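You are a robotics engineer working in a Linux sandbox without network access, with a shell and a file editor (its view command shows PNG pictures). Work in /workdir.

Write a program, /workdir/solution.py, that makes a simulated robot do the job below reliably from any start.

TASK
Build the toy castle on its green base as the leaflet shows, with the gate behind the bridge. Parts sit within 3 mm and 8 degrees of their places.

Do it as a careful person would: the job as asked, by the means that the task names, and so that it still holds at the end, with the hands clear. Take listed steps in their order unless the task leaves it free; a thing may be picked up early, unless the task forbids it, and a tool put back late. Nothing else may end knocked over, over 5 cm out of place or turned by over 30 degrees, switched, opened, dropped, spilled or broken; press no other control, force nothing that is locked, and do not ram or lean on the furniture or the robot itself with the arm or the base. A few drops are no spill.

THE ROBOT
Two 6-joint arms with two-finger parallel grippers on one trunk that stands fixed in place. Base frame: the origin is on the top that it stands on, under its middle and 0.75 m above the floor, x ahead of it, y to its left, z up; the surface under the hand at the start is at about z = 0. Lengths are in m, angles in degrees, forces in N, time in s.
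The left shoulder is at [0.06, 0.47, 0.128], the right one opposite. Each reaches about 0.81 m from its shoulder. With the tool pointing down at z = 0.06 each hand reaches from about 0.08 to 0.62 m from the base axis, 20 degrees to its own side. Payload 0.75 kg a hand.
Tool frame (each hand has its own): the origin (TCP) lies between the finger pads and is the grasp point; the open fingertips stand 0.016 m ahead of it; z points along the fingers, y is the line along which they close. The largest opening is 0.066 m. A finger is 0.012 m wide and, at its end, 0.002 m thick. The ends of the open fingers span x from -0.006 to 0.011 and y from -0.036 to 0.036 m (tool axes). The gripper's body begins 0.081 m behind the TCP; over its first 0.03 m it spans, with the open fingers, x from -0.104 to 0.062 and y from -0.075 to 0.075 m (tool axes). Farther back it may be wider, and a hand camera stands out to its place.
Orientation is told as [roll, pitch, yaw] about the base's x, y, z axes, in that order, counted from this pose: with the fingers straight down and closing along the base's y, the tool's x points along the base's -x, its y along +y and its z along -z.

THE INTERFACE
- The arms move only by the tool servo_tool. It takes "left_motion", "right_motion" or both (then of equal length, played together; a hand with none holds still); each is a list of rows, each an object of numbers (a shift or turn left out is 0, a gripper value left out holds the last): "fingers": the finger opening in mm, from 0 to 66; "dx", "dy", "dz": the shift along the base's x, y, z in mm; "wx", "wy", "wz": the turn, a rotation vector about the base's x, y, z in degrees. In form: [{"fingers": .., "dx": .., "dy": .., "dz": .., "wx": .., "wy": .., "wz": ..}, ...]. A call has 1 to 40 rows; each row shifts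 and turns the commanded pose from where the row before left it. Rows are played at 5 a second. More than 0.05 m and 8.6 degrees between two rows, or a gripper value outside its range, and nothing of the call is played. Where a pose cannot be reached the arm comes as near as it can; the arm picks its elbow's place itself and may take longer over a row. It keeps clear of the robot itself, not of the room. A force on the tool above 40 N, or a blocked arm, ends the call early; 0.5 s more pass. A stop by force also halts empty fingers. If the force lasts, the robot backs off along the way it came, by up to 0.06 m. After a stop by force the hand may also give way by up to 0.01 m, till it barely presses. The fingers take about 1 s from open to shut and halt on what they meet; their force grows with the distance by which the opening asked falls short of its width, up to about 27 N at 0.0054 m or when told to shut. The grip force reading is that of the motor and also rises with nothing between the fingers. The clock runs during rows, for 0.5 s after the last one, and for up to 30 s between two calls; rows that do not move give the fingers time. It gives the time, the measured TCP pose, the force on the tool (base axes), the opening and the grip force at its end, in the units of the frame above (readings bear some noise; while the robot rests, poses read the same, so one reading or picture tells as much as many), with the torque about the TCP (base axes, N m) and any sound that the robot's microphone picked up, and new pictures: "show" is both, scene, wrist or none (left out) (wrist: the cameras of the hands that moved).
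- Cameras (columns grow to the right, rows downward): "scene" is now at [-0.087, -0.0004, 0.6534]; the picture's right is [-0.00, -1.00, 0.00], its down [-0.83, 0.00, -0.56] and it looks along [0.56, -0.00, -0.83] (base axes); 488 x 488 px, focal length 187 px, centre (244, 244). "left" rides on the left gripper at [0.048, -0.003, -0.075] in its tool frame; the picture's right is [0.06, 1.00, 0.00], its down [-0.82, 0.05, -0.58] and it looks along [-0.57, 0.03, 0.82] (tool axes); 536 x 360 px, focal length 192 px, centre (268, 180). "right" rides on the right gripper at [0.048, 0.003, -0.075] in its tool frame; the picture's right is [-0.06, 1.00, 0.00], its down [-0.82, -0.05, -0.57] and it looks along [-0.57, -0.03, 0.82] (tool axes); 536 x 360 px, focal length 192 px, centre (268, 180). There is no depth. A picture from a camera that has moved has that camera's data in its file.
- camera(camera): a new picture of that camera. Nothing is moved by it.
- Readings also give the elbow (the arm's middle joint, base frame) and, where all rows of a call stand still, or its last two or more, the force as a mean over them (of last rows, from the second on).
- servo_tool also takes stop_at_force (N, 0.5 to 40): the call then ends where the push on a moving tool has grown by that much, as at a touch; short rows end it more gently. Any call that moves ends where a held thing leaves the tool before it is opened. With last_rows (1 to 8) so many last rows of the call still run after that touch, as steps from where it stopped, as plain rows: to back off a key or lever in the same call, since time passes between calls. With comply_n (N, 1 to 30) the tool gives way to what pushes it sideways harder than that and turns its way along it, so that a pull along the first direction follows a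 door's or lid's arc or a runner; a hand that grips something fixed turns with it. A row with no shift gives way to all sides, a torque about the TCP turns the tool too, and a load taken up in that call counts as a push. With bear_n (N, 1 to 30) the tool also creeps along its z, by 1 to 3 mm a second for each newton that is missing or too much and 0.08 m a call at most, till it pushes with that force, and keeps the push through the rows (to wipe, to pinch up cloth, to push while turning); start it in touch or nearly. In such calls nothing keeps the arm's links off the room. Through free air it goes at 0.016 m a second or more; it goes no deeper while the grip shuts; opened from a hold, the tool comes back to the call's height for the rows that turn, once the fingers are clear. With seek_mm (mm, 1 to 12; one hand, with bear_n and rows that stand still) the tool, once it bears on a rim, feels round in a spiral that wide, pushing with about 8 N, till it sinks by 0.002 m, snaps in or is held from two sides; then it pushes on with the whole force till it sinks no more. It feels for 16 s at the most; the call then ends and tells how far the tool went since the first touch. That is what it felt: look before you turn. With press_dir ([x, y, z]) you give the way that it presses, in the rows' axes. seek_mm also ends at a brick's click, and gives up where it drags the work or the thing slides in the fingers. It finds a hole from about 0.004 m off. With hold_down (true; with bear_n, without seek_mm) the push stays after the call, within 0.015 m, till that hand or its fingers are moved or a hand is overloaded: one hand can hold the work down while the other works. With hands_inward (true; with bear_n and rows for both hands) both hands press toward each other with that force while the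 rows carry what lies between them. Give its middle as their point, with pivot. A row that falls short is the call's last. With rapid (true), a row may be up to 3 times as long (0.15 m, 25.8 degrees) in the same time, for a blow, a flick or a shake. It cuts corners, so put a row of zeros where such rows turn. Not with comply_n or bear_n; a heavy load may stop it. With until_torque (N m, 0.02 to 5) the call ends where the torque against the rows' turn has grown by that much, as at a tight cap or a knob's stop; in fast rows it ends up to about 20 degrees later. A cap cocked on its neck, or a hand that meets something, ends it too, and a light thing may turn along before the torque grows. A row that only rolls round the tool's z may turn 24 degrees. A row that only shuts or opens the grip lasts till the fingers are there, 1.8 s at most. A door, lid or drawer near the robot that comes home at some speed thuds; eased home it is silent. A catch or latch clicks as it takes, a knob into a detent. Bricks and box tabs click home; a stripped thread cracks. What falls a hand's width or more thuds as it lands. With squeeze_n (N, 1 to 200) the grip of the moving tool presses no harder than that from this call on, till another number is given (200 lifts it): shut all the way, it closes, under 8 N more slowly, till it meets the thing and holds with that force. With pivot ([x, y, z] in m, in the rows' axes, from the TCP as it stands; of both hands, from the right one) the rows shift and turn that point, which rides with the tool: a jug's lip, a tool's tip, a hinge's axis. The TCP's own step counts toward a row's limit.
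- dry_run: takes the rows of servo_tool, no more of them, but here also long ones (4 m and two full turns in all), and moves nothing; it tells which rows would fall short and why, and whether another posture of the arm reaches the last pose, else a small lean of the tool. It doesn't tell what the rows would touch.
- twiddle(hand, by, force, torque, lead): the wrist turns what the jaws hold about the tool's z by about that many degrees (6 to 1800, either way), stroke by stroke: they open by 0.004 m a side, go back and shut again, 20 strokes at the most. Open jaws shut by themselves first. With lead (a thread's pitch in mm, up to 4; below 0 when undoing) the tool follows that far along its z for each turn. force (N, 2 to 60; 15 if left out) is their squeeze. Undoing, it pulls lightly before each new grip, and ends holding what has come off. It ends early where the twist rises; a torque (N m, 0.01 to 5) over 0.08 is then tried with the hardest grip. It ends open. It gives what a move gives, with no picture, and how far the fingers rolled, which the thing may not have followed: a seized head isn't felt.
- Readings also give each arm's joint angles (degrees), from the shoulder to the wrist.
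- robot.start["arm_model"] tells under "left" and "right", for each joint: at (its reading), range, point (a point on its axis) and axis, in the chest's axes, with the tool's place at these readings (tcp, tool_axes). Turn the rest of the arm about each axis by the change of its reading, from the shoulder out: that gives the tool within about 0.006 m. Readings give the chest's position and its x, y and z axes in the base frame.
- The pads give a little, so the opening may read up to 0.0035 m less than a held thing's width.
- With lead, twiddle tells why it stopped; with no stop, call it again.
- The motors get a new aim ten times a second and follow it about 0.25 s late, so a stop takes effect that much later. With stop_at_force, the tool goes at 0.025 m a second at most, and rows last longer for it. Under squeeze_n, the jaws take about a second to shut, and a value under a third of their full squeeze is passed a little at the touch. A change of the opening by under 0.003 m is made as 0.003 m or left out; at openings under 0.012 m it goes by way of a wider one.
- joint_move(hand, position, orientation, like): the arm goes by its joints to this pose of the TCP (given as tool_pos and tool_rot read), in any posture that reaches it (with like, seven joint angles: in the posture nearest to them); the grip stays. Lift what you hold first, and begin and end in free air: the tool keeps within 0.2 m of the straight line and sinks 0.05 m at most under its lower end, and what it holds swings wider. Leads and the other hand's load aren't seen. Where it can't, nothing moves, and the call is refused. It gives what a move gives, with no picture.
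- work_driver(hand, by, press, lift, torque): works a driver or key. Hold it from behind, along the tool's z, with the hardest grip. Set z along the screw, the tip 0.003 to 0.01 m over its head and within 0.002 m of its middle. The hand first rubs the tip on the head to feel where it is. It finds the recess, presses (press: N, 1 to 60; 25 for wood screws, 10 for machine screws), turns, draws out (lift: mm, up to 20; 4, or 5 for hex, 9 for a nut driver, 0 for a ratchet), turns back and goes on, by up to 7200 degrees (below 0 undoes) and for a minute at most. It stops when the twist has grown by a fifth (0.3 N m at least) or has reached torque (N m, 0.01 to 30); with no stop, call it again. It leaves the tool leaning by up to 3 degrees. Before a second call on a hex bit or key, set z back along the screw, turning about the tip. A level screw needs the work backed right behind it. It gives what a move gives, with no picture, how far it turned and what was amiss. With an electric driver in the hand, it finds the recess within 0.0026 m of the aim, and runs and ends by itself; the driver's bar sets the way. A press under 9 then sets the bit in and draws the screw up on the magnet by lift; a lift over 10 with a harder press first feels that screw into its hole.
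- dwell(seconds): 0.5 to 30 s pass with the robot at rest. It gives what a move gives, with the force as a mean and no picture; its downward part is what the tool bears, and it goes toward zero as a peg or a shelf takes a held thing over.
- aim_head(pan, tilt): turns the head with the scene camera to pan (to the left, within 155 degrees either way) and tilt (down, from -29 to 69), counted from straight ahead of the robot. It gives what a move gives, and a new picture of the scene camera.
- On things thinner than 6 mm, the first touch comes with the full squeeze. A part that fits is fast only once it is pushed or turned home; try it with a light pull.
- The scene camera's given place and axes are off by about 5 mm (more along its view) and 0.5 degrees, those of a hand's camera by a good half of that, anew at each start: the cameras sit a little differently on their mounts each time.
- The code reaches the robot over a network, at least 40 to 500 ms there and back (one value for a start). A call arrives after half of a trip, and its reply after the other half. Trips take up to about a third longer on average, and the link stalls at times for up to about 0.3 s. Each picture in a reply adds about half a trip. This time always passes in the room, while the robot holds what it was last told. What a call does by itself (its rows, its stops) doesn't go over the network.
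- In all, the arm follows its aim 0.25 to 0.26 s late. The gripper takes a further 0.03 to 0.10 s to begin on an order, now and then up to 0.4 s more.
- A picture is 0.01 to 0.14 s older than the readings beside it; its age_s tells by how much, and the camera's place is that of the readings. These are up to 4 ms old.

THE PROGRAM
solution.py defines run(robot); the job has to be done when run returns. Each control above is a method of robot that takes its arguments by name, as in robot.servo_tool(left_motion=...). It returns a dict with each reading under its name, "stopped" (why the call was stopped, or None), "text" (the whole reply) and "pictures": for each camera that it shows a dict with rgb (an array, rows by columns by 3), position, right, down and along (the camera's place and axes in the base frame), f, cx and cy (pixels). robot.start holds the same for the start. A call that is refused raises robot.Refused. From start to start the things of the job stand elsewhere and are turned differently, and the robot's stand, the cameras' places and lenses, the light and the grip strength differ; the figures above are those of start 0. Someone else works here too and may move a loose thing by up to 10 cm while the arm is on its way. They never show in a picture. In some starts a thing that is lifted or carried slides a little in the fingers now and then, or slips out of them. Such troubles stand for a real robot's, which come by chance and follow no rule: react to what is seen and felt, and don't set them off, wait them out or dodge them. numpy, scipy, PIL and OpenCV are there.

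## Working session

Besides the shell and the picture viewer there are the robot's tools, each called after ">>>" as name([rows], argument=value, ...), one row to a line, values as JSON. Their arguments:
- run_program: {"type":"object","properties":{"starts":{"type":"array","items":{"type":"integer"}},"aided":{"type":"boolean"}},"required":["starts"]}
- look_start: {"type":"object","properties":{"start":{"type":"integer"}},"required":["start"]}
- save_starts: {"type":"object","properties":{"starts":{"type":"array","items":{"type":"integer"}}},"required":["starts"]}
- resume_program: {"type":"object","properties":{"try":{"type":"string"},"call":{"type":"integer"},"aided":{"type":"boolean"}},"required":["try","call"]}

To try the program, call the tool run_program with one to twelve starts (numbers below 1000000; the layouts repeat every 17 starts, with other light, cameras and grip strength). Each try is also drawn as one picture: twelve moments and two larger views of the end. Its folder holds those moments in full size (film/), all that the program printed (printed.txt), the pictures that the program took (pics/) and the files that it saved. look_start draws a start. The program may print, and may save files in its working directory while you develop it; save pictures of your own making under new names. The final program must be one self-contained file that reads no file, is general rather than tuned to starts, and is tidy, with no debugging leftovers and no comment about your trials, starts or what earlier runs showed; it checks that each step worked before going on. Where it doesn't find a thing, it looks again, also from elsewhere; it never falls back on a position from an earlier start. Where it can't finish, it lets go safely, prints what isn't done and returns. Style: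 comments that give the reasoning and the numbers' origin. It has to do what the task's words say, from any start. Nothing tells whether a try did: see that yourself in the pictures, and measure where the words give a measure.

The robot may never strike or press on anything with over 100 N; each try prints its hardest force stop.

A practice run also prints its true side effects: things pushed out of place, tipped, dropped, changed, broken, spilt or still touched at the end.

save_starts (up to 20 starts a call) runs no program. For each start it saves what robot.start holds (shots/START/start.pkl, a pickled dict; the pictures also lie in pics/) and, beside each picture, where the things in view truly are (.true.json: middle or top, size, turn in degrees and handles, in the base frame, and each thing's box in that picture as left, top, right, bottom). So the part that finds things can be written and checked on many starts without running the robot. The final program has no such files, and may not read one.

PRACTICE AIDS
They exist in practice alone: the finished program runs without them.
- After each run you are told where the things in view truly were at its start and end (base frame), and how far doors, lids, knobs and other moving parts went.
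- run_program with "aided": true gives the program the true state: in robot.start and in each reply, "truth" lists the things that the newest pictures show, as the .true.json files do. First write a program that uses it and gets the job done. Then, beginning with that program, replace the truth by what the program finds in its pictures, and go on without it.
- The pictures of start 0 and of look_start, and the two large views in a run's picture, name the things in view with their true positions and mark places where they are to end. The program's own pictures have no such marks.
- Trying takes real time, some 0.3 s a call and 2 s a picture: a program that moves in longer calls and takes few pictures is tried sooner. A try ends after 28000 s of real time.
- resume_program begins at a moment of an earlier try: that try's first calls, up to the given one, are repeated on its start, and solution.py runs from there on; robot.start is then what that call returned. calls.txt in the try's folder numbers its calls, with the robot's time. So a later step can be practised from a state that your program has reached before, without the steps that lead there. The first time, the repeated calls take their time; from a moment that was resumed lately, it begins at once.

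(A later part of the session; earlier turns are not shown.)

```bash
cd /workdir && cat src/e_arm.py src/f_scene.py
```

```text
from d_search import *  #DEV


# ---------------------------------------------------------------------------------------------
# An arm: its kinematics, what its readings get wrong, and how it trails its command.
# ---------------------------------------------------------------------------------------------

class Trouble(Exception):
    """A step has not worked. The job goes on from what is then seen."""


# The links are those of robot.start["arm_model"]: waist, shoulder, elbow and a three-axis wrist.
# The ranges stop short of the joints' own, of the straight elbow and of the straight wrist.
AXES = np.eye(3)[[2, 1, 1, 2, 1, 2]]
LENGTHS = (0.0, 305.94, 300.0, 0.0, 0.0, 200.0)
RANGES = np.array([(-135, 135), (-88, 79), (14, 161), (-170, 170), (12, 123), (-171, 171)])
DOWN = np.diag([-1.0, 1.0, -1.0])
WIDEST = 66.0

# The true hand differs from the read one by four sets of six numbers, which are learnt from the
# pictures: the arm's mounting, its joints' zeros, the tool's seat, and a rest that changes from
# posture to posture. These are their sizes, as found by fitting them to many views of the base.
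FLAWS = np.array([8, 8, 3, 0.5, 0.5, 1, 0.1, 0.5, 0.5, 3, 2, 3,
                  0.6, 0.6, 0.8, 0.3, 0.3, 0.1, 0.6, 0.6, 0.6, 0.1, 0.1, 0.1])

# Without load, a joint follows once its command leads by this many degrees (stepped to and fro).
PLAY = np.array([0.13, 0.3, 0.05, 0.13, 0.15, 0.1])


def camera_pose(picture):
    axes = Rotation.from_matrix(np.c_[picture["right"], picture["down"], picture["along"]])
    return pose(1000 * np.array(picture["position"]), axes.as_matrix())


def fingers_at(T, opening, shapes=FINGERS, parent=None):
    return [Body(T @ pose((0, side * opening / 2, 0)), shape, parent) for side, shape in shapes.items()]


class Arm(Body):
    """T is where the hand is believed to be truly; q are the joint angles as they are read."""

    def __init__(self, robot, side):
        super().__init__(np.eye(4), GRIPPER)
        self.robot, self.side, self.sign = robot, side, 1 if side == "left" else -1
        self.shoulder = np.array([60.0, 470.0 * self.sign, 128.0])
        self.flaws, self.doubt = np.zeros(24), np.diag(FLAWS ** 2)
        self.held = self.grip = None
        self.command = self.reading(robot.start)
        self.q, self.drag = self.solve(self.command), np.zeros((2, 6))
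        self.note(robot.start)
        self.told_mount = inverse(self.command) @ camera_pose(robot.start["pictures"][side])
        self.mount = self.find_mount(robot.start["pictures"][side])

    def links(self, q):
        """Poses at the ends of the six links; the last is the tool's."""
        T, ends = pose(self.shoulder), []
        for angle, axis, length in zip(q, AXES, LENGTHS):
            R = turn(angle * axis)
            T = T @ pose(length * R[:, 2], R)
            ends.append(T)
        return ends

    def solve(self, T):
        """Joint angles for a read pose, elbow up. Beyond the reach the elbow comes out straight."""
        x, y, z = T[:3, 3] - LENGTHS[5] * T[:3, 2] - self.shoulder
        upper, lower = LENGTHS[1:3]
        waist = np.arctan2(y, x)
        elbow = np.arccos(min((x * x + y * y + z * z - upper ** 2 - lower ** 2) / (2 * upper * lower), 1))
        shoulder = np.arctan2(np.hypot(x, y), z) - np.arctan2(lower * np.sin(elbow), upper + lower * np.cos(elbow))
        M = (turn(0, 0, np.degrees(waist)) @ turn(0, np.degrees(shoulder + elbow), 0)).T @ T[:3, :3]
        return np.degrees([waist, shoulder, elbow, np.arctan2(M[1, 2], M[0, 2]),
                           np.arccos(np.clip(M[2, 2], -1, 1)), np.arctan2(M[2, 1], -M[2, 0])])

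    def truly(self, q):
        mount, zeros, tool, rest = self.flaws.reshape(4, 6)
        T = nudge(mount, self.shoulder) @ self.links(q + zeros)[-1] @ as_pose(tool)
        return nudge(rest, T[:3, 3]) @ T

    def joints_for(self, T):
        mount, zeros, tool, rest = self.flaws.reshape(4, 6)
        T = nudge(-rest, T[:3, 3]) @ T
        return self.solve(inverse(nudge(mount, self.shoulder)) @ T @ inverse(as_pose(tool))) - zeros

    @staticmethod
    def spare(q):
        """Degrees by which the joints are within their ranges."""
        return min((q - RANGES[:, 0]).min(), (RANGES[:, 1] - q).min())

    def leverage(self):
        """How the hand's pose changes with each of the flaws."""
        def turns(axes, points):
            return np.vstack([np.radians(np.cross(axes, self.T[:3, 3] - points)).T, axes.T])

        starts = [pose(self.shoulder), *self.links(self.q + self.flaws[6:12])[:-1]]
        axes = np.array([T[:3, :3] @ axis for T, axis in zip(starts, AXES)])
        return np.hstack([np.eye(6, 3), turns(np.eye(3), self.shoulder), turns(axes, np.array(starts)[:, :3, 3]),
                          block_diag(self.T[:3, :3], self.T[:3, :3]), np.eye(6)])

    def pose_doubt(self):
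        J = self.leverage()
        return J @ self.doubt @ J.T

    def learn(self, doubt):
        """A picture has moved T, and leaves this doubt in it: a Kalman step for the flaws."""
        before = self.pose_doubt()
        gain = self.doubt @ self.leverage().T @ np.linalg.inv(before)
        self.flaws = self.flaws + gain @ offset(self.truly(self.q), self.T)
        self.flaws[18:] += offset(self.truly(self.q), self.T)
        self.doubt = self.doubt - gain @ (before - doubt) @ gain.T + np.diag((0.03 * FLAWS) ** 2)

    def reading(self, reply):
        turned = Rotation.from_euler("xyz", reply[f"{self.side}_tool_rot"], degrees=True)
        return pose(1000 * np.array(reply[f"{self.side}_tool_pos"]), turned.as_matrix() @ DOWN)

    def note(self, reply):
        self.opening = 1000 * reply[f"{self.side}_grip_width"]
        self.squeeze = reply[f"{self.side}_gripper_force"]
        self.told_joints = reply[f"{self.side}_joint angles"]
        self.arrive(self.reading(reply))

    def arrive(self, read):
        """Take a new reading. The rest of the error is forgotten over some 40 degrees of travel."""
        q = self.solve(read)
        kept = np.r_[np.ones(18), np.full(6, np.exp(-norm(q - self.q) / 40))]
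        self.flaws = self.flaws * kept
        self.doubt = self.doubt * np.outer(kept, kept) + np.diag((1 - kept ** 2) * FLAWS ** 2)
        T = self.truly(q)
        if self.held:
            self.held.T = T @ inverse(self.T) @ self.held.T
        self.q, self.T = q, T

    def find_mount(self, picture):
        """The camera's true place on the hand, from where it sees the fingers. It starts from the
        drawing's place (the mean of the told ones), which is off by 2 to 3 mm along each axis."""
        along = unit(np.array([-0.5735, 0.0343 * self.sign, 0.8184]))
        down = unit(np.cross(along, [0.0597 * self.sign, 0.9982, 0]))
        view = View(picture, pose((47.5, -3 * self.sign, -75.6), np.c_[np.cross(down, along), down, along]))
        fingers = fingers_at(np.eye(4), self.opening, FINGER_EDGES)
        steps = grid(span(8, 1), span(8, 1), span(9, 1.5), [0], [0], [0])
        view.T = inverse(likely_steps(view, fingers, (), steps, np.zeros(3))[0]) @ view.T
        fit = Fit([view], fingers, {view: (3, 3, 3, 0.25, 0.25, 0.25)})
        trace("mount", self.side, view.T[:3, 3], [round(fit.quality(f), 2) for f in fingers])  #DEV
        return view.T

    def view(self):
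        """A picture from the hand's camera. Its told place is a fresh reading of the tool's, too."""
        picture = self.robot.camera(camera=self.side)["pictures"][self.side]
        self.arrive(camera_pose(picture) @ inverse(self.told_mount))
        view = View(picture, self.T @ self.mount, self)
        view.hidden |= view.cover(fingers_at(self.T, self.opening), 3)
        view.hidden[-8:] = True  # the gripper's body may show there
        return view

    def parts(self, T, opening):
        """Gripper, fingers and forearm, with the tool at this pose."""
        forearm = self.links(self.joints_for(T) + self.flaws[6:12])[2]
        return [Body(T, GRIPPER), *fingers_at(T, opening), Body(forearm, FOREARM)]

    def play(self, rows, **options):
        """Play rows, and return why they were stopped, if they were."""
        for first in range(0, len(rows), 40):
            reply = self.robot.servo_tool(**{f"{self.side}_motion": rows[first:first + 40]}, **options)
            self.note(reply)
            if reply["stopped"]:
                self.command = self.reading(reply)
                return reply["stopped"]
        return None

    def rows_to(self, aims):
        """Rows that lead the command through these joint angles, each within a row's limits."""
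        rows, command = [], self.command
        for aim in aims:
            step = offset(command, self.links(aim)[-1])
            count = int(max(norm(step[:3]) / 45, norm(step[3:]) / 8)) + 1
            rows += [dict(zip(("dx", "dy", "dz", "wx", "wy", "wz"), (step / count).tolist()))] * count
            command = self.links(aim)[-1]
        return rows, command

    def leads(self, q):
        """What a joint's command must be ahead of it to turn it back, to rest it and to turn it on.
        Shoulder and elbow sag under the links' weight, and their friction grows with that load
        (fitted to readings); `drag` is what this robot has been found to need beyond that."""
        upper, lower = np.sin(np.radians([q[1], q[1] + q[2]]))
        sag = -np.array([0, 0.93 * upper + 0.55 * lower, 0.72 * lower, 0, 0, 0])
        back, on = sag + np.outer([-1, 1], PLAY + 0.5 * np.abs(sag)) + self.drag
        return np.array([back, (back + on) / 2, on])

    def follow(self, path, free=True):
        """Move through these true poses, one to a row. Each joint's command leads it on its way and
        is centred at the end, so that the arm does not creep on. In free air, half of what a joint
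        then lacks is added to its lead; the rest may be the aims' scatter of about 0.1 degrees."""
        aims, mark, ways = [], self.q, np.zeros(6, int)
        for q in map(self.joints_for, path):
            if self.spare(q) < min(0, self.spare(self.q)) - 1.5:
                raise Trouble(f"the {self.side} arm cannot reach that far")
            moved = np.abs(q - mark) > 0.03
            ways, mark = np.where(moved, np.sign(q - mark).astype(int), ways), np.where(moved, q, mark)
            aims.append(q + self.leads(q)[ways + 1, range(6)])
        rows, command = self.rows_to([*aims, aims[-1], aims[-1], q + self.leads(q)[1]])
        if len(path) > 4 and "short" in self.robot.dry_run(**{f"{self.side}_motion": rows[:40]})["text"]:
            raise Trouble(f"the {self.side} arm would meet the robot")
        self.command = command
        if stopped := self.play(rows):
            raise Trouble(stopped)
        if np.abs(q - self.q).max() > 8:
            raise Trouble(f"the {self.side} arm is not where it was sent")
        if free:
            self.drag = np.clip(self.drag + (0.3 + 0.2 * np.outer([-1, 1], ways)) * (q - self.q), -1.5, 1.5)

    def glide(self, goal, step=20.0, free=True):
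        """Straight to the goal, at `step` mm a row."""
        way = offset(self.T, goal)
        count = int(max(norm(way[:3]), 4 * norm(way[3:])) / step) + 1
        self.follow([between(self.T, goal, (k + 1) / count) for k in range(count)], free)

    def miss(self, goal, point=TIP):
        """How far a point that rides on the tool is from where it should be. Height matters less."""
        error = (carry(goal, point) - carry(self.T, point)) * [1, 1, 0.5]
        return np.hypot(norm(error), 0.7 * norm(offset(self.T, goal)[3:]))

    def settle(self, goal, tolerance, point=TIP):
        for _ in range(6):
            if self.miss(goal, point) < tolerance:
                break
            self.glide(goal, 10)
            trace("   settle", offset(self.T, goal), "drag", *self.drag, level=2)  #DEV

    def anchor(self):
        """Rows are steps from a command that is not told. A move by joints sets it outright."""
        command = self.links(self.q + self.leads(self.q)[1])[-1]
        angles = Rotation.from_matrix(command[:3, :3] @ DOWN).as_euler("xyz", degrees=True)
        with contextlib.suppress(self.robot.Refused):  # the leads then have more to learn
            self.note(self.robot.joint_move(hand=self.side, position=(command[:3, 3] / 1000).tolist(),
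                                            orientation=angles.tolist(), like=list(self.told_joints)))
            self.command = command

    def set_fingers(self, opening, **options):
        if stopped := self.play([{"fingers": float(min(opening, WIDEST))}, {"dx": 0.0}, {"dx": 0.0}], **options):
            raise Trouble(stopped)
from e_arm import *  #DEV


# ---------------------------------------------------------------------------------------------
# The scene: what stands where. Every picture corrects it, and the arm that took it.
# ---------------------------------------------------------------------------------------------

KIT = {"roof": 3, "tower": 3, "turret": 3, "gate": 1, "battlement": 2, "keep": 1, "bridge": 1, "flag": 1}
TABLE = cells((30, 580), (-522.5, 523))


def spread(doubt, T=np.eye(4)):
    """Covariance in base axes of six deviations along the axes of T."""
    R = block_diag(T[:3, :3], T[:3, :3])
    return R @ np.diag(np.square(doubt)) @ R.T


def is_standing(thing):
    return lean_of(thing.T) < 1 and abs(thing.T[2, 3]) < 1


def pin_down(view, mover, bodies, others, doubt, least=0.47):
    """Fit one pose that may be far off. Unless the present one leads to a good fit, start again from
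    the likeliest of many others within its doubt. Returns the quality of the best; if that is under
    `least`, all stays as it was and the answer is 0."""
    start = {body: body.T for body in {mover, view, *bodies, *others} if mover in body.line()}

    def restore(poses, motion=np.eye(4)):
        for body, T in poses.items():
            body.T = motion @ T

    def attempt(motion):
        restore(start, motion)
        fit = Fit([view], bodies, {mover: doubt}, others)
        seen, evidence = sum(map(fit.seen, bodies)), sum(map(fit.evidence, bodies))
        return evidence, 0.45 + evidence / max(seen, 1), {body: body.T for body in start}

    tries = [attempt(np.eye(4))]
    if tries[0][1] < 0.6:
        restore(start)
        steps = np.random.default_rng(0).multivariate_normal(np.zeros(6), 2 * doubt, 4000)
        motions = likely_steps(view, bodies, [*bodies, *others], steps, mover.middle())
        tries += [attempt(inverse(motion) if view in start else motion) for motion in motions]
    _, quality, poses = max(tries, key=lambda t: t[0])
    restore(poses if quality >= least else start)
    return quality * (quality >= least)


@functools.cache
def halo(kind):
    """Where a loose part may be once someone has moved it by up to 100 mm."""
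    height = SHAPES[kind].corners[:, 2].max() - 6
    return Shape([cylinder((-100, 270), (height, 270))], spacing=20.0)


class Scene:
    def __init__(self, robot):
        self.robot = robot
        self.arms = [Arm(robot, side) for side in ("left", "right")]
        self.fixtures = [Body(pose(), CAMERA_POST), *(Body(pose(a.shoulder * [1, 1, 0]), PEDESTAL) for a in self.arms)]
        self.base = self.leaflet = None
        self.parts, self.lost = [], []

    def missing(self):
        counts = {kind: count - sum(part.kind == kind for part in self.parts) for kind, count in KIT.items()}
        return {kind: count for kind, count in counts.items() if count}

    def forget(self, part):
        trace("  FORGET", part.kind, part.T[:3, 3])  #DEV
        self.parts.remove(part)
        self.lost.append(part)
        part.parent = None

    def standing(self):
        """All that is there, but for the arms and what they hold."""
        bodies = [*self.fixtures, self.leaflet, self.base, *self.parts]
        return [body for body in bodies if body and body.parent not in self.arms]

    def obstacles(self, arm):
        """All that this arm must keep clear of."""
        other = self.arms[arm is self.arms[0]]
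        return self.standing() + other.parts(other.T, other.opening)

    def halos(self):
        return [Body(pose(part.middle() * [1, 1, 0]), halo(part.kind)) for part in self.parts + self.lost if not part.parent]

    def doubt(self, thing):
        """How far a thing may be from where it was last seen, when nothing has touched it."""
        if thing is self.base:
            return spread((1, 1, 0.02, 0.02, 0.02, 0.4))
        if thing.parent is self.base:
            return spread((0.4, 0.4, 0.05, 0.05, 0.05, 1))
        if thing.parent:  # flat pads leave it free to slide along them and to turn between them
            return spread((1, 0.4, 1, 0.5, 1.5, 3 if thing.kind == "flag" else 0.6), thing.parent.T)
        if is_standing(thing):
            return spread((1.5, 1.5, 0.02, 0.02, 0.02, 8 if thing.kind == "flag" else 2))
        return spread((1.5, 1.5, 1, 2, 2, 2))

    def look(self, arm, touched=None):
        """Take a picture with this hand and correct all that it shows. `touched` gives wider doubts
        for things that may have moved. Returns the view, and for each thing that shows well enough
        the quality of its fit."""
        view, touched = arm.view(), touched or {}
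        others = self.obstacles(arm)
        near = [thing for thing in [self.base, *self.parts] if thing is not arm.held
                and norm(thing.middle() - view.T[:3, 3]) < 480 and view.share(thing) > 0]
        if arm.held:
            pin_down(view, arm.held, [arm.held], (), 9 * self.doubt(arm.held))
            others.append(arm.held)
        steady = [thing for thing in near if thing not in touched] or near
        if steady:
            pin_down(view, arm, steady, others, arm.pose_doubt() + spread((1.5, 1.5, 0.5, 0.1, 0.1, 0.3)))
        for thing in near:
            if thing in touched:
                pin_down(view, thing, [thing], others, touched[thing])
        things, qualities = near + [arm.held] * bool(arm.held), {}
        # What does not fit must not pull the rest along: go again without it.
        start = {body: body.T for body in (arm, view, self.base, *self.parts)}
        while things:
            fit = Fit([view], things, {arm: arm.pose_doubt(), **{t: self.doubt(t) for t in things}}, others, (4, 2.5, 2))
            qualities.update({thing: fit.quality(thing) for thing in things if fit.shows(thing)})
            fitting = [thing for thing in things if qualities.get(thing, 1) > 0.42]
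            trace(" look", arm.side, "moved", offset(arm.truly(arm.q), arm.T), " ".join(f"{t.kind[:4]}{'*' * (t is arm.held)}:{fit.quality(t):.2f}/{fit.seen(t):.0f}{versus(t) if t is arm.held or t is self.base or t in touched else ''}" for t in things if fit.shows(t)))  #DEV
            if fitting == things:
                arm.learn(fit.doubt(arm))
                break
            things = fitting
            for body, T in start.items():
                body.T = T
        for thing in near:
            if thing in self.parts and thing.kind in FACINGS and not thing.parent and is_standing(thing) and thing in things:
                if np.ptp(np.sort(thing.votes)[-2:]) < 120:
                    face(thing, view, others, self.doubt(thing))
            if qualities.get(thing, 1) < 0.5 and not thing.parent:
                qualities[thing] = self.recheck(thing, qualities[thing], view, others)
        return view, qualities

    def recheck(self, thing, before, view, others):
        """A loose thing is not seen well at its pose: look round that, and forget it if it is gone."""
        wide = (5, 5, 0.02, 0.02, 0.02, 3 if thing is self.base else 8) if is_standing(thing) else (3, 3, 3, 5, 5, 5)
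        start = thing.T  #DEV
        quality = pin_down(view, thing, [thing], others, spread(wide), least=max(0.55, before + 0.15))
        trace("  recheck", thing.kind, start[:3, 3], f"{before:.2f} -> {quality:.2f} tint {tint_of(thing, view, others):.2f}", offset(start, thing.T))  #DEV
        if not quality and before < 0.33 and thing is not self.base:
            self.forget(thing)
        return quality or before

    def find(self, arm, view, lying):
        """Look through a picture for the parts that are missing."""
        where, others, found = [cell for cell in TABLE if norm(cell - view.T[:3, 3]) < 450], self.obstacles(arm), []
        if lying:
            where += list(carry(self.base.T, cells((-82.5, 83), (-82.5, 83), PLATE)))
        for kind, count in self.missing().items():
            found += search(kind, count, view, where, upright(kind), others)
            if lying:
                found += search(kind, count, view, where, toppled(kind), others, LYING)
        for _, thing in sorted(found, key=lambda pair: -pair[0]):
            if thing.kind in self.missing() and all(thing.gap(other) > -3 for other in self.obstacles(arm)):
                trace("  found", thing.kind, thing.T[:3, 3], round(yaw_of(thing.T)), "lean", round(lean_of(thing.T)), round(_), versus(thing))  #DEV
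                self.parts.append(thing)
        self.lost = [part for part in self.lost if part.kind in self.missing()]

    def head_views(self):
        """A picture from the head, and for as long as more are asked for, others with it turned."""
        for aim in (None, (15, 48), (-15, 64), (0, 56)):
            reply = self.robot.aim_head(pan=aim[0], tilt=aim[1]) if aim else self.robot.camera(camera="scene")
            view = View(reply["pictures"]["scene"], camera_pose(reply["pictures"]["scene"]))
            view.hidden |= view.cover([body for arm in self.arms for body in arm.parts(arm.T, arm.opening)], 0)
            yield view

    def find_base(self):
        """Find the base, and the leaflet that the arms must keep clear of."""
        for view in self.head_views():
            found = search("base", 1, view, cells((140, 530), (-192.5, 193)), upright("base"), ())
            self.base = found[0][1] if found else self.base
            found = search("leaflet", 1, view, cells((415, 640), (-220, 220)), upright("leaflet"), [self.base] * bool(self.base))
            self.leaflet = found[0][1] if found else self.leaflet
            if self.base and self.leaflet:
                break
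        if not self.base:
            raise Trouble("the base is not to be seen")
        trace("base", self.base.T[:3, 3], yaw_of(self.base.T), "leaflet", self.leaflet and self.leaflet.T[:3, 3])  #DEV

    def follow_base(self):
        """Find the base again with all that is built on it, which someone may have moved."""
        castle = [thing for thing in [self.base, *self.parts] if self.base in thing.line()]
        for view, reach in zip(self.head_views(), (40, 60, 60, 80)):
            for doubt in (3, 3, 0.02, 0.02, 0.02, 1), (reach, reach, 0.02, 0.02, 0.02, 8):
                if pin_down(view, self.base, castle, (), spread(doubt), least=0.55):
                    trace("base", self.base.T[:3, 3], yaw_of(self.base.T), versus(self.base))  #DEV
                    return
        raise Trouble("the base is not to be seen")
```

```bash
cd /workdir && cat src/g_plan.py src/z_dev.py build.py dev/rl.py
```

```text
from f_scene import *  #DEV


# ---------------------------------------------------------------------------------------------
# Planning: which hand takes which part how, and by which way it goes.
# ---------------------------------------------------------------------------------------------

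Grip = collections.namedtuple("Grip", "T width back cost")  # T: the tool in the part's frame
Move = collections.namedtuple("Move", "cost arm part grip goal")

X, Y = np.eye(3)[:2]
FLATS = [polar(1, angle) for angle in (30, 90, 150)]

# Where the fingertips bear, the directions in which they may close, the width there and a cost.
# They bear near the middle of the weight and low enough for a cap to fit between the fingers.
# The costly holds are for parts that have fallen over.
HOLDS = {
    "tower": [((0, 0, 40), [Y], 52.1, 0), ((0, 0, 65.5), FLATS, 44.75, 6)],
    "gate": [((0, 0, 41), [Y], 11.8, 0), ((30, 0, 30), [Y], 11.8, 5), ((-30, 0, 30), [Y], 11.8, 5),
             ((30.4, 0, 29), [UP], 58, 5), ((-30.4, 0, 29), [UP], 58, 5)],
    "battlement": [((0, 0, 36), [Y], 11.8, 0), ((30, 0, 30), [Y], 11.8, 5), ((-30, 0, 30), [Y], 11.8, 5),
                   ((30.4, 0, 29), [UP], 58, 5), ((-30.4, 0, 29), [UP], 58, 5)],
    "keep": [((0, 0, 84), FLATS, 34.2, 0)],
    "bridge": [((0, 0, 9.5), [Y], 43.6, 0)],
    "turret": [((0, 0, 16), FLATS, 52.2, 0)],
    "flag": [((0, 0, 11), [polar(1, angle) for angle in (70, 90, 110)], 14.5, 0)],
    "roof": [((0, 0, 30), FLATS, 50.3, 0), ((0, 0, 42), FLATS, 42.2, 0), ((0, 0, 54), FLATS, 34.2, 1)],
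}
WIDER, RELEASE = 24.0, 14.0  # the fingers open by this much more than the part is wide, to take and to leave it
MARGIN = 16.0                # clearance on the way, where the arm trails its command by some mm
JOINT_STEPS = np.array([3.5, 3.0, 4.0, 7.0, 6.0, 7.5])  # degrees a row: about 0.17 m/s at full stretch


@functools.cache
def grips(kind):
    """Each hold, with the hand turned about the closing direction and either way round."""
    part, found = Body(np.eye(4), SHAPES[kind]), []
    for point, directions, width, cost in HOLDS[kind]:
        for closing, flip, pitch in itertools.product(directions, (1, -1), np.arange(-180, 180, 7.5)):
            ahead = -UP if abs(closing[2]) < 0.5 else Y
            R = np.c_[np.cross(flip * closing, ahead), flip * closing, ahead] @ turn(0, pitch, 0)
            T = pose(point - R @ TIP, R)
            if part.gap(Body(T, GRIPPER)) > 6 and min(map(part.gap, fingers_at(T, width))) > -1:
                back = TIP[2] - carry(inverse(T), part.shape.corners)[:, 2].min() + 20
                found.append(Grip(T, width, max(back, 55), cost))
    return found


def backed(T, distance):
    return T @ pose((0, 0, -distance))


def clearance(bodies, obstacles):
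    return min(min([body.lowest(), *map(body.gap, obstacles)]) for body in bodies)


class Stand:
    """A pose at which a part is taken or left, and what each arm and grip costs there. The hand
    comes and goes backward along its fingers, and upward by `rise` with the part."""

    def __init__(self, scene, part, T, rise=30.0, wider=WIDER):
        self.part, self.T, self.rise, self.wider = part, T, rise, wider
        self.obstacles = [body for body in scene.standing() if body is not part]
        self.strain, self.crowding = functools.cache(self.strain), functools.cache(self.crowding)

    def strain(self, arm, k):
        grip = grips(self.part.kind)[k]
        tool = self.T @ grip.T
        if tool[2, 2] > -0.45:
            return np.inf
        # Leaning away from its camera, the hand sees the part's side and what is under it.
        pitch, roll = np.degrees(np.arcsin(-tool[2, :2]))
        cost = ((pitch - (8 if self.part.kind in ("gate", "battlement") else 20)) / 25) ** 2 + abs(roll) / 30
        for T in (tool, shifted(tool, self.rise * UP), backed(tool, grip.back)):
            q = arm.joints_for(T)
            if arm.spare(q) < 3:
                return np.inf
            cost += 2 * np.exp(-arm.spare(q) / 10) + (q[3] / 120) ** 2
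        return cost

    def crowding(self, arm, k):
        grip = grips(self.part.kind)[k]
        tool, least = self.T @ grip.T, np.inf
        for T in (tool, *(backed(tool, share * grip.back) for share in (0.5, 1)),
                  *(shifted(tool, share * self.rise * UP) for share in (0.5, 1))):
            bodies = arm.parts(T, min(grip.width + self.wider, WIDEST))
            # Only the fingertips may come as near as 3 mm to the table.
            least = min(least, clearance(bodies, self.obstacles), bodies[0].lowest() - 4)
            if least < 3:
                return np.inf
        return 4 * max(0, 1 - least / 14) ** 2


class Planner:
    def __init__(self, scene):
        self.scene = scene
        self.tried = collections.Counter()  # a grip that has failed on a part costs more next time

    def move(self, start, ends):
        """The best way from one stand to any of some others in one go. Clearances take long to
        check, so that is left out for moves that cannot be the best any more."""
        part, options = start.part, []
        upright = max(lean_of(start.T), lean_of(ends[0].T)) < 20
        for arm, (k, grip) in itertools.product(self.scene.arms, enumerate(grips(part.kind))):
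            if part.parent in (None, arm) and not (upright and grip.cost >= 5) and start.strain(arm, k) < np.inf:
                cost = grip.cost + 2 * self.tried[part, arm, k] + start.strain(arm, k)
                options += [(cost + end.strain(arm, k), arm, k, end) for end in ends]
        best = Move(np.inf, None, part, None, None)
        for cost, arm, k, end in sorted(options, key=lambda option: option[0]):
            if cost >= best.cost:
                break
            if cost + end.crowding(arm, k) < best.cost and cost + end.crowding(arm, k) + start.crowding(arm, k) < best.cost:
                best = Move(cost + end.crowding(arm, k) + start.crowding(arm, k), arm, part, k, end.T)
        return best

    def free_stands(self, part, postures):
        """Poses on the table with room for the part and a hand, spot by spot, the nearest first."""
        others = [body for body in self.scene.standing() if body is not part]
        spots = grid(np.arange(110, 471, 20), span(440, 20), [0])
        room = np.full(len(spots), 70.0)
        for body, height in itertools.product(others, (5, 45)):
            room = np.minimum(room, body.shape.distance(carry(inverse(body.T), spots + height * UP)))
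        merits = np.where(room > 40, 4 * room - np.linalg.norm(spots - part.middle(), axis=1), -np.inf)
        for spot in spots[peaks(spots, merits, 50, 60)]:
            poses = [pose(spot, yaw=yaw) @ posture for posture in postures
                     for yaw in range(0, REPEAT[part.kind] if lean_of(posture) < 1 else 360, 20)]
            yield [Stand(self.scene, part, T) for T in poses if min(map(Body(T, part.shape).gap, others)) > 20]

    def detour(self, start, ends):
        """Where no one move will do: set the part down so that one will, or nearer to upright."""
        part, needed = start.part, turns_needed(start.part.kind, start.T)
        postures = [np.eye(4)] if needed < 2 else [T for T in rests(part.kind) if turns_needed(part.kind, T) < 2]
        best, finds = Move(np.inf, None, part, None, None), 0
        for stands in self.free_stands(part, postures):
            for stand in stands:
                move = self.move(start, [stand])
                if move.cost < best.cost and not needed:
                    move = move._replace(cost=move.cost + self.move(stand, ends).cost)
                best = min(best, move, key=lambda move: move.cost)
            finds += best.cost < np.inf
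            if best.cost < 2 + finds + 6 * bool(needed):  # the longer the search, the less choosy
                break
        return best

    def resting_place(self, arm):
        """A pose on the table at which this hand can leave what it holds, upright if it can be."""
        for postures in ([np.eye(4)], rests(arm.held.kind)):
            for stands in self.free_stands(arm.held, postures):
                for stand in sorted(stands, key=lambda stand: stand.strain(arm, arm.grip)):
                    if stand.strain(arm, arm.grip) < 6 and stand.crowding(arm, arm.grip) < 2:
                        return stand.T
        raise Trouble(f"there is no room to set the {arm.held.kind} down")


def turns_needed(kind, T):
    """How often a part must be set down before it stands: a grip must suit both ways of lying."""
    def suit(T):
        return {k for k, grip in enumerate(grips(kind)) if (T @ grip.T)[2, 2] < -0.45
                and clearance([Body(T @ grip.T, GRIPPER), *fingers_at(T @ grip.T, WIDEST)], ()) > 3}

    return 0 if lean_of(T) < 20 else 1 if suit(T) & suit(np.eye(4)) else 2


def raised(arm, T, height):
    """This pose lifted to a height, and drawn toward the shoulder as far as the reach demands."""
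    T = shifted(T, max(0, height - T[2, 3]) * UP)
    inward = unit((arm.shoulder - T[:3, 3]) * [1, 1, 0])
    options = [shifted(T, pull * inward) for pull in range(0, 150, 15)]
    return next((option for option in options if arm.spare(arm.joints_for(option)) > 3), None)


def gaps_at(arm, T, obstacles):
    """Clearances of the arm and its load, with the tool at T: to the table and to each obstacle."""
    bodies = arm.parts(T, arm.opening)
    if arm.held:
        bodies.append(Body(T @ inverse(arm.T) @ arm.held.T, arm.held.shape))
    return np.array([min(body.lowest() for body in bodies), *(min(map(other.gap, bodies)) for other in obstacles)])


def in_the_open(arm, T, obstacles):
    """The lowest pose straight over this one that is well clear of everything, or else the clearest."""
    best = (-np.inf, T)
    for option in (shifted(T, rise * UP) for rise in range(0, 161, 10)):
        if arm.spare(arm.joints_for(option)) < 2 or best[0] >= MARGIN:
            break
        gap = gaps_at(arm, option, obstacles).min()
        best = (gap, option) if gap > best[0] + 1 else best
    return best[1]


def route(arm, goal, obstacles):
    """A way to the goal by straight lines in the joints, no higher than need be. Near its ends,
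    where the hand is close to things on purpose, it only has to draw away from them."""
    def sweep(corners):
        qs, path = [arm.q, *map(arm.joints_for, corners)], []
        for a, b in zip(qs, qs[1:]):
            count = int(np.ceil((np.abs(b - a) / JOINT_STEPS).max()))
            path += [arm.truly(a + (b - a) * (k + 1) / count) for k in range(count)]
        return path or [goal]

    def is_clear(T):
        needs = [end_gaps + 0.15 * norm(T[:2, 3] - end[:2, 3]) - 3 for end, end_gaps in ends]
        return (gaps_at(arm, T, obstacles) >= np.minimum(MARGIN, np.minimum(*needs))).all()

    ends, rng = [(T, gaps_at(arm, T, obstacles)) for T in (arm.T, goal)], np.random.default_rng(0)
    ways = [[]] + [[raised(arm, T, height) for T in (arm.T, goal)] for height in min(arm.T[2, 3], goal[2, 3]) + np.arange(25, 300, 25)]
    for _ in range(40):
        height, middle = rng.uniform(120, 330), arm.truly((arm.q + arm.joints_for(goal)) / 2)
        ways.append([raised(arm, T, height) for T in (arm.T, shifted(middle, rng.normal(0, 80, 3) * [1, 1, 0]), goal)])
    for corners in ways:
        if all(corner is not None for corner in corners):
            path = sweep([*corners, goal])
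            if all(is_clear(path[k]) for k in rng.permutation(len(path))):
                return path
    raise Trouble(f"the {arm.side} arm finds no clear way")
from h_job import *  #DEV
import io, traceback

KIND = {'castle base': 'base', 'grey tower': 'tower', 'cream turret': 'turret', 'white keep': 'keep', 'red flag': 'flag', 'beige gate': 'gate', 'grey battlement': 'battlement', 'brown bridge': 'bridge', 'brown roof': 'roof'}


def truth_pose(t):
    k = KIND[t['name']]; c = np.array(t['centre']) * 1000; y = t['yaw']
    off = {'tower': (3.5, 1.5, 0), 'flag': (9.5, 0, 0)}.get(k, (0, 0, 0)); p = c - turn(0, 0, y) @ off; p[2] = t['foot_top_z'][0] * 1000
    return k, pose(p, yaw=y + {'base': 90, 'tower': 30, 'turret': 90, 'keep': 90, 'bridge': 90}.get(k, 0))


class Logged:
    def __init__(self, robot):
        self.robot, self.start, self.Refused, self.log, self.first = robot, robot.start, robot.Refused, [], 0
        self.log.append(("start", {}, robot.start))

    def __getattr__(self, name):
        def call(**kw):
            try:
                reply = getattr(self.robot, name)(**kw)
            except self.Refused as e:
                self.log.append((name, kw, str(e))); DEV["call"] += 1
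                raise
            slim = dict(reply)
            slim["pictures"] = {c: {k: v for k, v in p.items() if k != "rgb"} for c, p in (reply.get("pictures") or {}).items()}
            self.log.append((name, kw, slim)); DEV["call"] += 1
            DEV["time"] = reply.get("time_s", DEV["time"])
            if "truth" in reply and name == "camera":
                DEV["truth"] = [truth_pose(t) for t in reply["truth"] if t["name"] in KIND]
            return reply
        return call

    def save(self):
        pickle.dump(self.log, open("log.pkl", "wb"))


def shared(robot):
    table = {"robot": robot, "GRIPPER": GRIPPER, "PEDESTAL": PEDESTAL, "POST": CAMERA_POST}
    table.update(SHAPES)
    table.update({"class " + k: v for k, v in globals().items() if isinstance(v, type) and v.__module__ in (Job.__module__, Arm.__module__, Scene.__module__, Planner.__module__, Body.__module__)})
    return table


def snapshot(job):
    if os.environ.get("TRACE") is not None: return
    names = {id(v): k for k, v in shared(job.scene.robot).items()}
    class P(pickle.Pickler):
        def persistent_id(self, o): return names.get(id(o))
    os.makedirs("snaps", exist_ok=True)
    P(open(f"snaps/{DEV['call']:04d}.pkl", "wb")).dump(job)
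    job.scene.robot.save()


def restore(path, robot):
    table = shared(robot)
    class U(pickle.Unpickler):
        def persistent_load(self, k): return table[k]
    DEV["call"] = int(os.path.basename(path)[:4])
    return U(open(path, "rb")).load()


DEV["snapshot"] = snapshot
plain_run = run


def run(robot):
    robot = Logged(robot)
    try:
        if robot.start.get("time_s", 0) > 1 and os.path.exists("/workdir/resume.txt"):
            restore(open("/workdir/resume.txt").read().strip(), robot).finish(False)
        else:
            plain_run(robot)
    except Exception:
        traceback.print_exc(); trace(traceback.format_exc())
    finally:
        robot.save()
        trace("END cpu", time.process_time())
"""build.py [final]: concatenate src/*.py into solution.py"""
import glob,re,sys
final='final' in sys.argv
out=[]
for f in sorted(glob.glob('/workdir/src/*.py')):
    if final and f.endswith('_dev.py'): continue
    for l in open(f).read().rstrip('\n').split('\n'):
        if re.match(r'from [a-z]_\w+ import \*\s+#DEV',l): continue
        if final and l.endswith('#DEV'): continue
        out.append(l)
    out+=['','']
s=re.sub(r'\n{4,}','\n\n\n','\n'.join(out)).rstrip('\n')+'\n'
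open('/workdir/solution.py' if len(sys.argv)<3 else sys.argv[2],'w').write(s)
compile(s,'solution.py','exec'); print(len(s.split('\n')),'lines')
"""run logs and offline replay"""
import sys; sys.path.insert(0,'/workdir/dev')
import pickle,cv2,glob,os,numpy as np,functools
def rundir(r): return glob.glob(f'/workdir/runs/{int(r):03d}_*')[0]
@functools.cache
def rlog(r): return pickle.load(open(rundir(r)+'/log.pkl','rb'))
@functools.cache
def picmap(r):
    fs=[f for f in sorted(glob.glob(rundir(r)+'/pics/*.png'),key=lambda f:int(os.path.basename(f).split('_')[0]))]
    ns=[n for n,(name,kw,rep) in enumerate(rlog(r)) if n and isinstance(rep,dict) and rep['pictures']]
    return dict(zip(ns[::-1],fs[::-1]))
def first(r):
    t=open(rundir(r)+'/trace.txt').readline().split()[0]; return int(t) if rlog(r)[0][2]['time_s']>1 else 0
def rgb(r,n): return cv2.imread(picmap(r)[n-first(r)])[:,:,::-1].copy()
class Done(BaseException): pass
class Replay:
    """returns the logged replies from call n on"""
    class Refused(Exception): pass
    def __init__(s,r,n=None,stop=10**9):
        s.r,s.L,s.k0=r,rlog(r),first(r); s.n=s.k0 if n is None else n; s.start=s.L[0][2]; s.stop=stop
    def __getattr__(s,name):
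        def call(**kw):
            import off
            if s.n>=s.stop or s.n+1-s.k0>=len(s.L): raise Done('end')
            nm,k,rep=s.L[s.n+1-s.k0]
            if nm!=name: raise Done(f'diverged at {s.n+1}: {name} vs {nm}')
            s.n+=1; off.DEV['call']=s.n
            if isinstance(rep,str): raise s.Refused(rep)
            rep=dict(rep); rep['pictures']={c:{**p,'rgb':rgb(s.r,s.n)} for c,p in rep['pictures'].items()}
            if 'truth' in rep and name=='camera': off.DEV['truth']=[off.truth_pose(t) for t in rep['truth'] if t['name'] in off.KIND]
            return rep
        return call
def replay(r,stop,hook=None):
    """the job as it was after call `stop`; hook(scene,arm,view,fit) runs after each look"""
    import off
    snaps=[f for f in sorted(glob.glob(rundir(r)+'/snaps/*.pkl')) if int(f[-8:-4])<stop]
    old=off.Scene.look
    def look(self,arm,*a,**k):
        out=old(self,arm,*a,**k)
        if hook: hook(self,arm,*out)
        return out
    off.Scene.look=look
    try:
        if snaps:
            R=Replay(r,int(snaps[-1][-8:-4]),stop); job=off.restore(snaps[-1],R); job.finish(False)
        else:
            R=Replay(r,None,stop); job=off.Job(R); job.build()
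    except Done as e: print(e)
    except off.Trouble as e: print('Trouble',e)
    finally: off.Scene.look=old
    return job
```

```bash
cd /workdir && grep -n "MOVE\|TROUBLE\|FORGET\|found\|sits" runs/010_start1/trace.txt | cut -c1-200 | head -70; cat runs/010_start1/printed.txt | head -30
```

```text
5:  12   19.9   found keep [439.79 208.37  -0.01] 3 lean 0 156 (6.8 1.4 -0.0 | 0.4)
7:  15   26.1   found tower [220.69 296.87   0.01] 5 lean 0 94 (7.6 0.1 0.0 | -60.6)
8:  15   26.1   found tower [270.25 409.07  -0.01] -154 lean 0 75 (6.7 -0.2 -0.0 | 0.3)
9:  15   26.1   found turret [355.09 205.82  -0.  ] 39 lean 0 62 (7.1 0.8 -0.0 | -1.0)
10:  15   26.1   found gate [ 220.25 -165.35   -0.  ] 101 lean 0 45 (2.2 19.6 -0.0 | -2.9)
11:  15   26.1   found tower [200.49 208.32  -0.  ] -77 lean 0 32 (7.0 0.5 -0.0 | -1.1)
13:  18   31.9   found turret [474.11 431.01  -0.  ] 39 lean 0 90 (7.1 1.0 -0.0 | 0.1)
14:  18   31.9   found turret [353.11 326.01  -0.  ] -1 lean 0 78 (7.1 1.0 -0.0 | 0.5)
15:  18   31.9   found flag [454.37 280.4    0.  ] -70 lean 0 14 (7.6 0.5 0.0 | 0.4)
21:  36   70.7   found bridge [ 417.79 -213.29    0.  ] 160 lean 0 60 (8.8 -0.3 0.0 | 0.0)
24:  39   76.0   found battlement [ 166.05 -272.85   -0.  ] 108 lean 0 81 (9.1 -1.9 -0.0 | -0.2)
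25:  39   76.0   found battlement [ 213.76 -429.54   -0.  ] 106 lean 0 64 (8.8 -1.5 -0.0 | -0.1)
26:  39   76.0   found roof [ 319.16 -218.36   -0.  ] 54 lean 0 30 (9.2 -1.4 -0.0 | 0.1)
28:  42   81.3   found roof [ 458.35 -309.97   -0.  ] 49 lean 0 38 (10.3 -1.0 -0.0 | 1.4)
31:  45   86.3   found roof [ 332.7  -333.83   -0.  ] 0 lean 0 43 (9.7 -1.8 -0.0 | 0.2)
35:  54  102.3 MOVE tower left direct cost 1.0 from [220.91 296.77   0.01] to [427.18   1.31  12.08] pitch [22.54  0.01]
53:  81  159.1   sits tower [-0.05 -0.09  0.   -0.01  0.01 -0.45] (8.5 2.3 0.1 | 0.7) (8.3 1.7 0.0 | 0.2)
54:  81  159.1 MOVE tower left direct cost 1.4 from [270.29 409.85  -0.01] to [298.64 -72.76  12.01] pitch [22.5  -0.04]
79: 113  222.3   sits tower [ 0.31  0.41 -0.01 -0.    0.02 -0.19] (8.6 1.2 0.0 | 0.1) (8.2 1.6 0.0 | 0.2)
80: 113  222.3 MOVE tower left direct cost 0.6 from [200.82 207.84  -0.  ] to [298.01  75.7   11.95] pitch [15.05 -0.02]
98: 136  263.4   sits tower [ 0.3  -0.01  0.04 -0.03 -0.    0.27] (8.6 0.9 -0.0 | 0.4) (8.4 0.8 0.0 | 0.1)
99: 136  263.4 MOVE gate right direct cost 0.3 from [ 227.41 -185.21    0.03] to [299.32   0.76  11.99] pitch [ 7.5 -0. ]
121: 166  323.1   sits gate [ 1.3   1.15 -0.02  0.02  0.03 -0.39] (8.4 1.9 -0.0 | -0.2) (8.6 1.9 0.0 | 0.2)
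122: 166  323.1 MOVE battlement right direct cost 0.5 from [ 165.31 -273.15   -0.01] to [363.31 -35.04  12.06] pitch [ 7.5 -0. ]
144: 194  376.9   sits battlement [ 0.29  1.08 -0.03  0.04  0.06  0.41] (8.0 2.5 0.1 | 0.6) (8.3 1.1 0.0 | 0.2)
145: 194  376.9 MOVE battlement right detour cost 3.5 from [ 212.75 -432.24   -0.  ] to [ 150. -160.    0.] pitch [ 7.5 -0. ]
420: 455  828.4 TROUBLE the battlement does not go in
682: 701 1245.3 TROUBLE the battlement does not go in
944: 947 1664.5 TROUBLE the battlement does not go in
1206:1193 2091.4 TROUBLE the battlement does not go in
1468:1439 2524.3 TROUBLE the battlement does not go in
1730:1685 2951.4 TROUBLE the battlement does not go in
1992:1931 3377.7 TROUBLE the battlement does not go in
Trouble: the battlement does not go in.
Trouble: the battlement does not go in.
Trouble: the battlement does not go in.
Trouble: the battlement does not go in.
Trouble: the battlement does not go in.
Trouble: the battlement does not go in.
Trouble: the battlement does not go in.
Not done: battlement, keep, bridge, turret, turret, turret, flag, roof, roof, roof
```

```bash
cd /workdir && grep -n "MOVE\|TROUBLE\|FORGET\|found\|sits\|recheck" runs/010_start0/trace.txt | cut -c1-200 | head -90; cat runs/010_start0/printed.txt | head -30
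```

```text
5:  12   15.5   found keep [420.23 206.4   -0.01] 44 lean 0 209 (-2.8 2.4 -0.0 | 0.6)
7:  15   20.4   found tower [125.05 284.75  -0.01] -173 lean 0 107 (-2.8 -2.1 -0.0 | 2.2)
8:  15   20.4   found tower [240.9 314.6  -0. ] 0 lean 0 69 (-3.8 -0.4 -0.0 | -60.1)
9:  15   20.4   found tower [246.67 224.96   0.01] -84 lean 0 57 (-3.5 0.2 0.0 | 1.4)
10:  15   20.4   found turret [339.31 211.63  -0.  ] 5 lean 0 47 (-2.7 1.6 -0.0 | 1.2)
11:  15   20.4   found turret [339.18 211.53   0.  ] 5 lean 0 45 (-2.8 1.5 0.0 | 1.1)
13:  18   25.2   found turret [347.39 295.69  -0.  ] -2 lean 0 76 (-3.6 1.7 -0.0 | 1.4)
14:  18   25.2   found flag [543.95 251.84  -0.  ] -90 lean 0 13 (-3.5 4.4 -0.0 | 2.6)
20:  36   56.6   found bridge [ 442.74 -196.88    0.  ] 173 lean 0 104 (3.7 2.1 0.0 | 0.9)
22:  39   61.2   found gate [ 152.58 -170.92   -0.  ] 65 lean 0 83 (3.6 -1.9 -0.0 | 1.2)
23:  39   61.2   found battlement [ 213.01 -371.25   -0.  ] 82 lean 0 59 (6.0 -1.3 -0.0 | 1.2)
24:  39   61.2   found battlement [ 212.29 -233.64   -0.  ] 86 lean 0 53 (4.3 -1.6 -0.0 | 1.7)
25:  39   61.2   found roof [ 330.81 -210.31   -0.  ] 14 lean 0 45 (4.8 -0.3 -0.0 | -0.4)
26:  39   61.2   found roof [ 330.87 -210.11   -0.  ] 15 lean 0 44 (4.9 -0.1 -0.0 | 0.5)
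28:  42   65.4   found roof [ 457.49 -360.52   -0.  ] 39 lean 0 106 (7.5 1.5 -0.0 | 0.8)
33:  54   81.5 MOVE tower left direct cost 0.9 from [124.34 285.05  -0.01] to [405.62   8.69  11.99] pitch [22.49  0.02]
50:  80  127.4   sits tower [ 0.41 -0.43  0.02 -0.01  0.    0.05] (0.4 4.0 0.0 | 0.6) (0.8 3.0 -0.0 | 0.6)
51:  80  127.4 MOVE tower left direct cost 0.7 from [240.6  314.77  -0.  ] to [275.   -61.18  12.03] pitch [22.52 -0.01]
77: 114  180.3   sits tower [ 0.65 -0.43  0.    0.01  0.02  0.22] (2.1 1.8 0.1 | 1.0) (1.1 3.0 0.0 | 0.8)
78: 114  180.3 MOVE tower left direct cost 0.5 from [246.95 224.46   0.  ] to [278.83  87.19  11.94] pitch [15.05  0.03]
97: 142  218.6   sits tower [-0.14  0.56  0.01 -0.03 -0.03  0.17] (-0.4 1.3 -0.0 | 0.8) (1.1 1.6 0.0 | 0.6)
98: 142  218.6 MOVE gate right direct cost 0.3 from [ 152.45 -171.54   -0.  ] to [277.81  11.56  12.01] pitch [ 7.5 -0. ]
120: 173  267.0   sits gate [-0.06 -1.14 -0.02  0.02 -0.02  0.27] (0.3 0.4 -0.0 | 0.9) (0.9 1.5 0.0 | 0.7)
121: 173  267.0 MOVE battlement right direct cost 0.3 from [ 212.68 -234.1    -0.01] to [340.7  -27.36  12.04] pitch [ 7.5 -0. ]
141: 199  306.0   sits battlement [-0.65 -0.84 -0.04  0.06  0.01  0.24] (2.0 0.1 0.0 | 0.9) (1.3 0.2 0.0 | 0.7)
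142: 199  306.0 MOVE battlement right detour cost 3.1 from [ 212.76 -372.99   -0.  ] to [ 150. -180.    0.] pitch [-0. -0.]
149: 210  329.6 TROUBLE stopped in row 20 (right hand): the held thing left the tool; the commanded pose is now the measured one
150: 211  330.8   FORGET battlement [ 150.16 -179.62   24.8 ]
153: 220  345.5   found battlement [ 150.46 -176.37   -0.  ] 99 lean 0 74 (2.5 -1.4 -0.0 | 0.4)
154: 220  345.5 MOVE battlement left direct cost 2.0 from [ 150.46 -176.37   -0.  ] to [341.78  46.59  11.96] pitch [22.5 -0. ]
184: 256  405.1   recheck turret [339.76 210.93  -0.  ] 0.39 -> 0.80 tint 0.00 [-3.62 -0.6   0.01 -0.03  0.    5.61]
185: 256  405.1   recheck turret [339.76 210.93   0.  ] 0.39 -> 0.77 tint 0.00 [-4.67 -1.59  0.01 -0.03  0.    8.58]
186: 256  405.1   sits battlement [-0.17 -0.64 -0.03  0.09  0.02 -0.55] (-1.1 2.8 -0.1 | 1.0) (-0.1 2.2 0.0 | 0.5)
187: 256  405.1 MOVE keep left direct cost 0.2 from [419.83 207.18  -0.01] to [318.92  11.2   12.02] pitch [15.06  0.04]
208: 288  445.9   sits keep [ 0.52 -0.44  0.01  0.01 -0.02  0.16] (-0.6 1.4 0.0 | 1.1) (-0.2 1.8 0.0 | 0.9)
209: 288  445.9 MOVE bridge right direct cost 3.2 from [ 443.58 -196.63   -0.  ] to [238.86  12.3   12.02] pitch [22.49  0.07]
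229: 318  491.8   sits bridge [ 0.45  0.53  0.02 -0.    0.01  0.11] (0.3 -1.1 0.0 | 0.9) (-0.2 0.8 0.0 | 0.8)
230: 318  491.8 MOVE turret left direct cost 3.8 from [337.29 210.61   0.01] to [403.78   8.11  73.81] pitch [30.06 -0.03]
232: 326  508.6   FORGET turret [337.45 210.78   0.01]
234: 326  508.6 TROUBLE things are not where they were, near the turret
243: 352  555.4   found turret [314.84 455.22  -0.  ] -4 lean 0 39 (-10.2 1.2 -0.0 | 1.9)
244: 352  555.4 MOVE turret left direct cost 1.9 from [345.1  294.81  -0.  ] to [404.87   6.84  73.81] pitch [30.05 -0.02]
262: 377  593.9   sits turret [ 0.41 -0.38  0.04 -0.01  0.03  0.1 ] (0.4 0.8 -0.2 | 1.1) (-0.0 -1.4 0.0 | 1.0)
263: 377  593.9 MOVE turret left direct cost 1.6 from [338.14 211.49   0.01] to [275.19 -65.36  73.89] pitch [22.5   0.05]
283: 403  634.5   sits turret [ 0.83 -0.5   0.03  0.03 -0.01  0.2 ] (1.4 -2.2 -0.1 | 1.2) (-0.7 -0.9 0.0 | 1.0)
284: 403  634.5 MOVE turret left direct cost 0.7 from [314.85 455.73   0.  ] to [277.08  82.47  73.74] pitch [15.06  0.03]
301: 427  672.8   sits turret [ 1.19  0.32  0.04 -0.01 -0.01 -0.08] (-3.3 -2.4 -0.2 | 1.3) (-0.8 -0.8 0.0 | 1.4)
302: 427  672.8 MOVE flag left direct cost 2.0 from [541.92 252.05  -0.  ] to [318.41   8.04 139.92] pitch [15.06  0.02]
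320: 452  709.3   sits flag [ 0.87 -0.84 -0.    0.   -0.    0.32] (-0.6 -0.6 -0.1 | 1.1) (-1.2 -0.4 0.0 | 1.8)
321: 452  709.3 MOVE roof right direct cost 1.5 from [ 459.12 -361.72   -0.  ] to [276.4   82.69 118.73] pitch [22.45  0.03]
339: 480  753.7   sits roof [ 1.89  0.73 -0.02 -0.   -0.02 -0.06] (-2.5 -2.5 -0.3 | 1.5) (-0.4 -1.3 0.0 | 1.6)
340: 480  753.7 MOVE roof right direct cost 1.7 from [ 330.85 -211.45   -0.01] to [403.77   7.09 118.82] pitch [22.44  0.03]
342: 485  764.5   FORGET roof [ 330.98 -211.79   -0.01]
344: 485  764.5 TROUBLE things are not where they were, near the roof
356: 520  824.6   found roof [ 312.24 -425.83   -0.  ] 51 lean 0 77 (10.2 -1.8 -0.0 | 0.7)
357: 520  824.6 MOVE roof right direct cost 1.3 from [ 312.24 -425.83   -0.  ] to [404.62   7.51 118.83] pitch [22.44  0.04]
381: 551  867.8   sits roof [ 0.85 -0.75 -0.03  0.02  0.01 -0.79] (0.2 1.3 -0.2 | 1.0) (0.4 -0.2 0.0 | 0.8)
382: 551  867.8 MOVE roof right direct cost 0.2 from [ 331.4  -209.46   -0.01] to [275.44 -63.99 118.91] pitch [22.44  0.03]
400: 575  902.9   sits roof [-0.45 -0.37  0.01  0.    0.01 -0.03] (2.8 -1.3 -0.1 | 1.4) (0.4 0.2 0.0 | 1.5)
403: 585  917.9   sits tower [ 0.14 -0.46  0.09  0.03  0.09  0.36] (1.2 2.9 0.1 | 1.8) (0.8 0.5 0.0 | 1.5)
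404: 585  917.9   sits tower [-0.13 -0.54  0.18 -0.    0.   -0.15] (2.9 -1.3 0.3 | 1.3) (0.8 0.5 0.0 | 1.5)
405: 585  917.9   sits tower [0.52 0.37 0.2  0.   0.11 0.2 ] (-2.1 -0.6 0.1 | 1.7) (0.8 0.5 0.0 | 1.5)
410: 591  924.8   sits gate [-0.6  -0.93 -0.45  0.05 -0.12  0.02] (-0.4 -1.1 -0.4 | 1.5) (0.7 0.4 0.0 | 1.4)
413: 592  924.8   sits battlement [-0.4  -0.58 -0.09  0.06  0.01  0.39] (1.0 0.9 -0.0 | 1.8) (0.5 0.4 0.0 | 1.5)
416: 593  924.8   sits battlement [ 0.38 -0.63 -0.28  0.07  0.04 -0.33] (-0.6 0.4 -0.3 | 2.1) (0.5 0.4 0.0 | 1.5)
419: 594  924.8   sits keep [ 0.47 -0.68  0.06 -0.03 -0.03 -0.35] (-0.2 -0.2 0.1 | 1.1) (0.4 0.4 0.0 | 1.5)
420: 594  924.8   sits bridge [0.63 0.52 0.03 0.   0.01 0.12] (1.0 -2.3 0.1 | 1.6) (0.4 0.4 0.0 | 1.5)
421: 594  924.8   sits turret [ 0.84 -0.65  0.07 -0.02 -0.02 -0.21] (0.2 3.1 -0.1 | 1.3) (0.4 0.4 0.0 | 1.5)
422: 594  924.8   sits turret [-0.65 -0.71  0.1   0.04 -0.02  0.17] (1.6 -1.4 0.0 | 1.7) (0.4 0.4 0.0 | 1.5)
423: 594  924.8   sits turret [ 0.83  0.35  0.02 -0.01 -0.01  0.38] (-2.7 -0.2 -0.2 | 1.9) (0.4 0.4 0.0 | 1.5)
424: 594  924.8   sits flag [ 0.88 -0.51  0.07  0.11 -0.03  0.22] (1.1 0.6 -0.0 | 0.7) (0.4 0.4 0.0 | 1.5)
425: 594  924.8   sits roof [ 1.96  0.63  0.01 -0.03  0.04  0.19] (-1.5 -0.8 -0.2 | 1.7) (0.4 0.4 0.0 | 1.5)
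426: 594  924.8   sits roof [ 1.66 -1.34 -0.   -0.    0.01 -1.  ] (1.0 2.4 -0.2 | 1.5) (0.4 0.4 0.0 | 1.5)
427: 594  924.8   sits roof [-0.46 -1.29  0.03  0.    0.01 -0.71] (2.7 -2.0 -0.1 | 0.8) (0.4 0.4 0.0 | 1.5)
Trouble: stopped in row 20 (right hand): the held thing left the tool; the commanded pose is now the measured one.
Trouble: things are not where they were, near the turret.
Trouble: things are not where they were, near the roof.
The castle is built.
```

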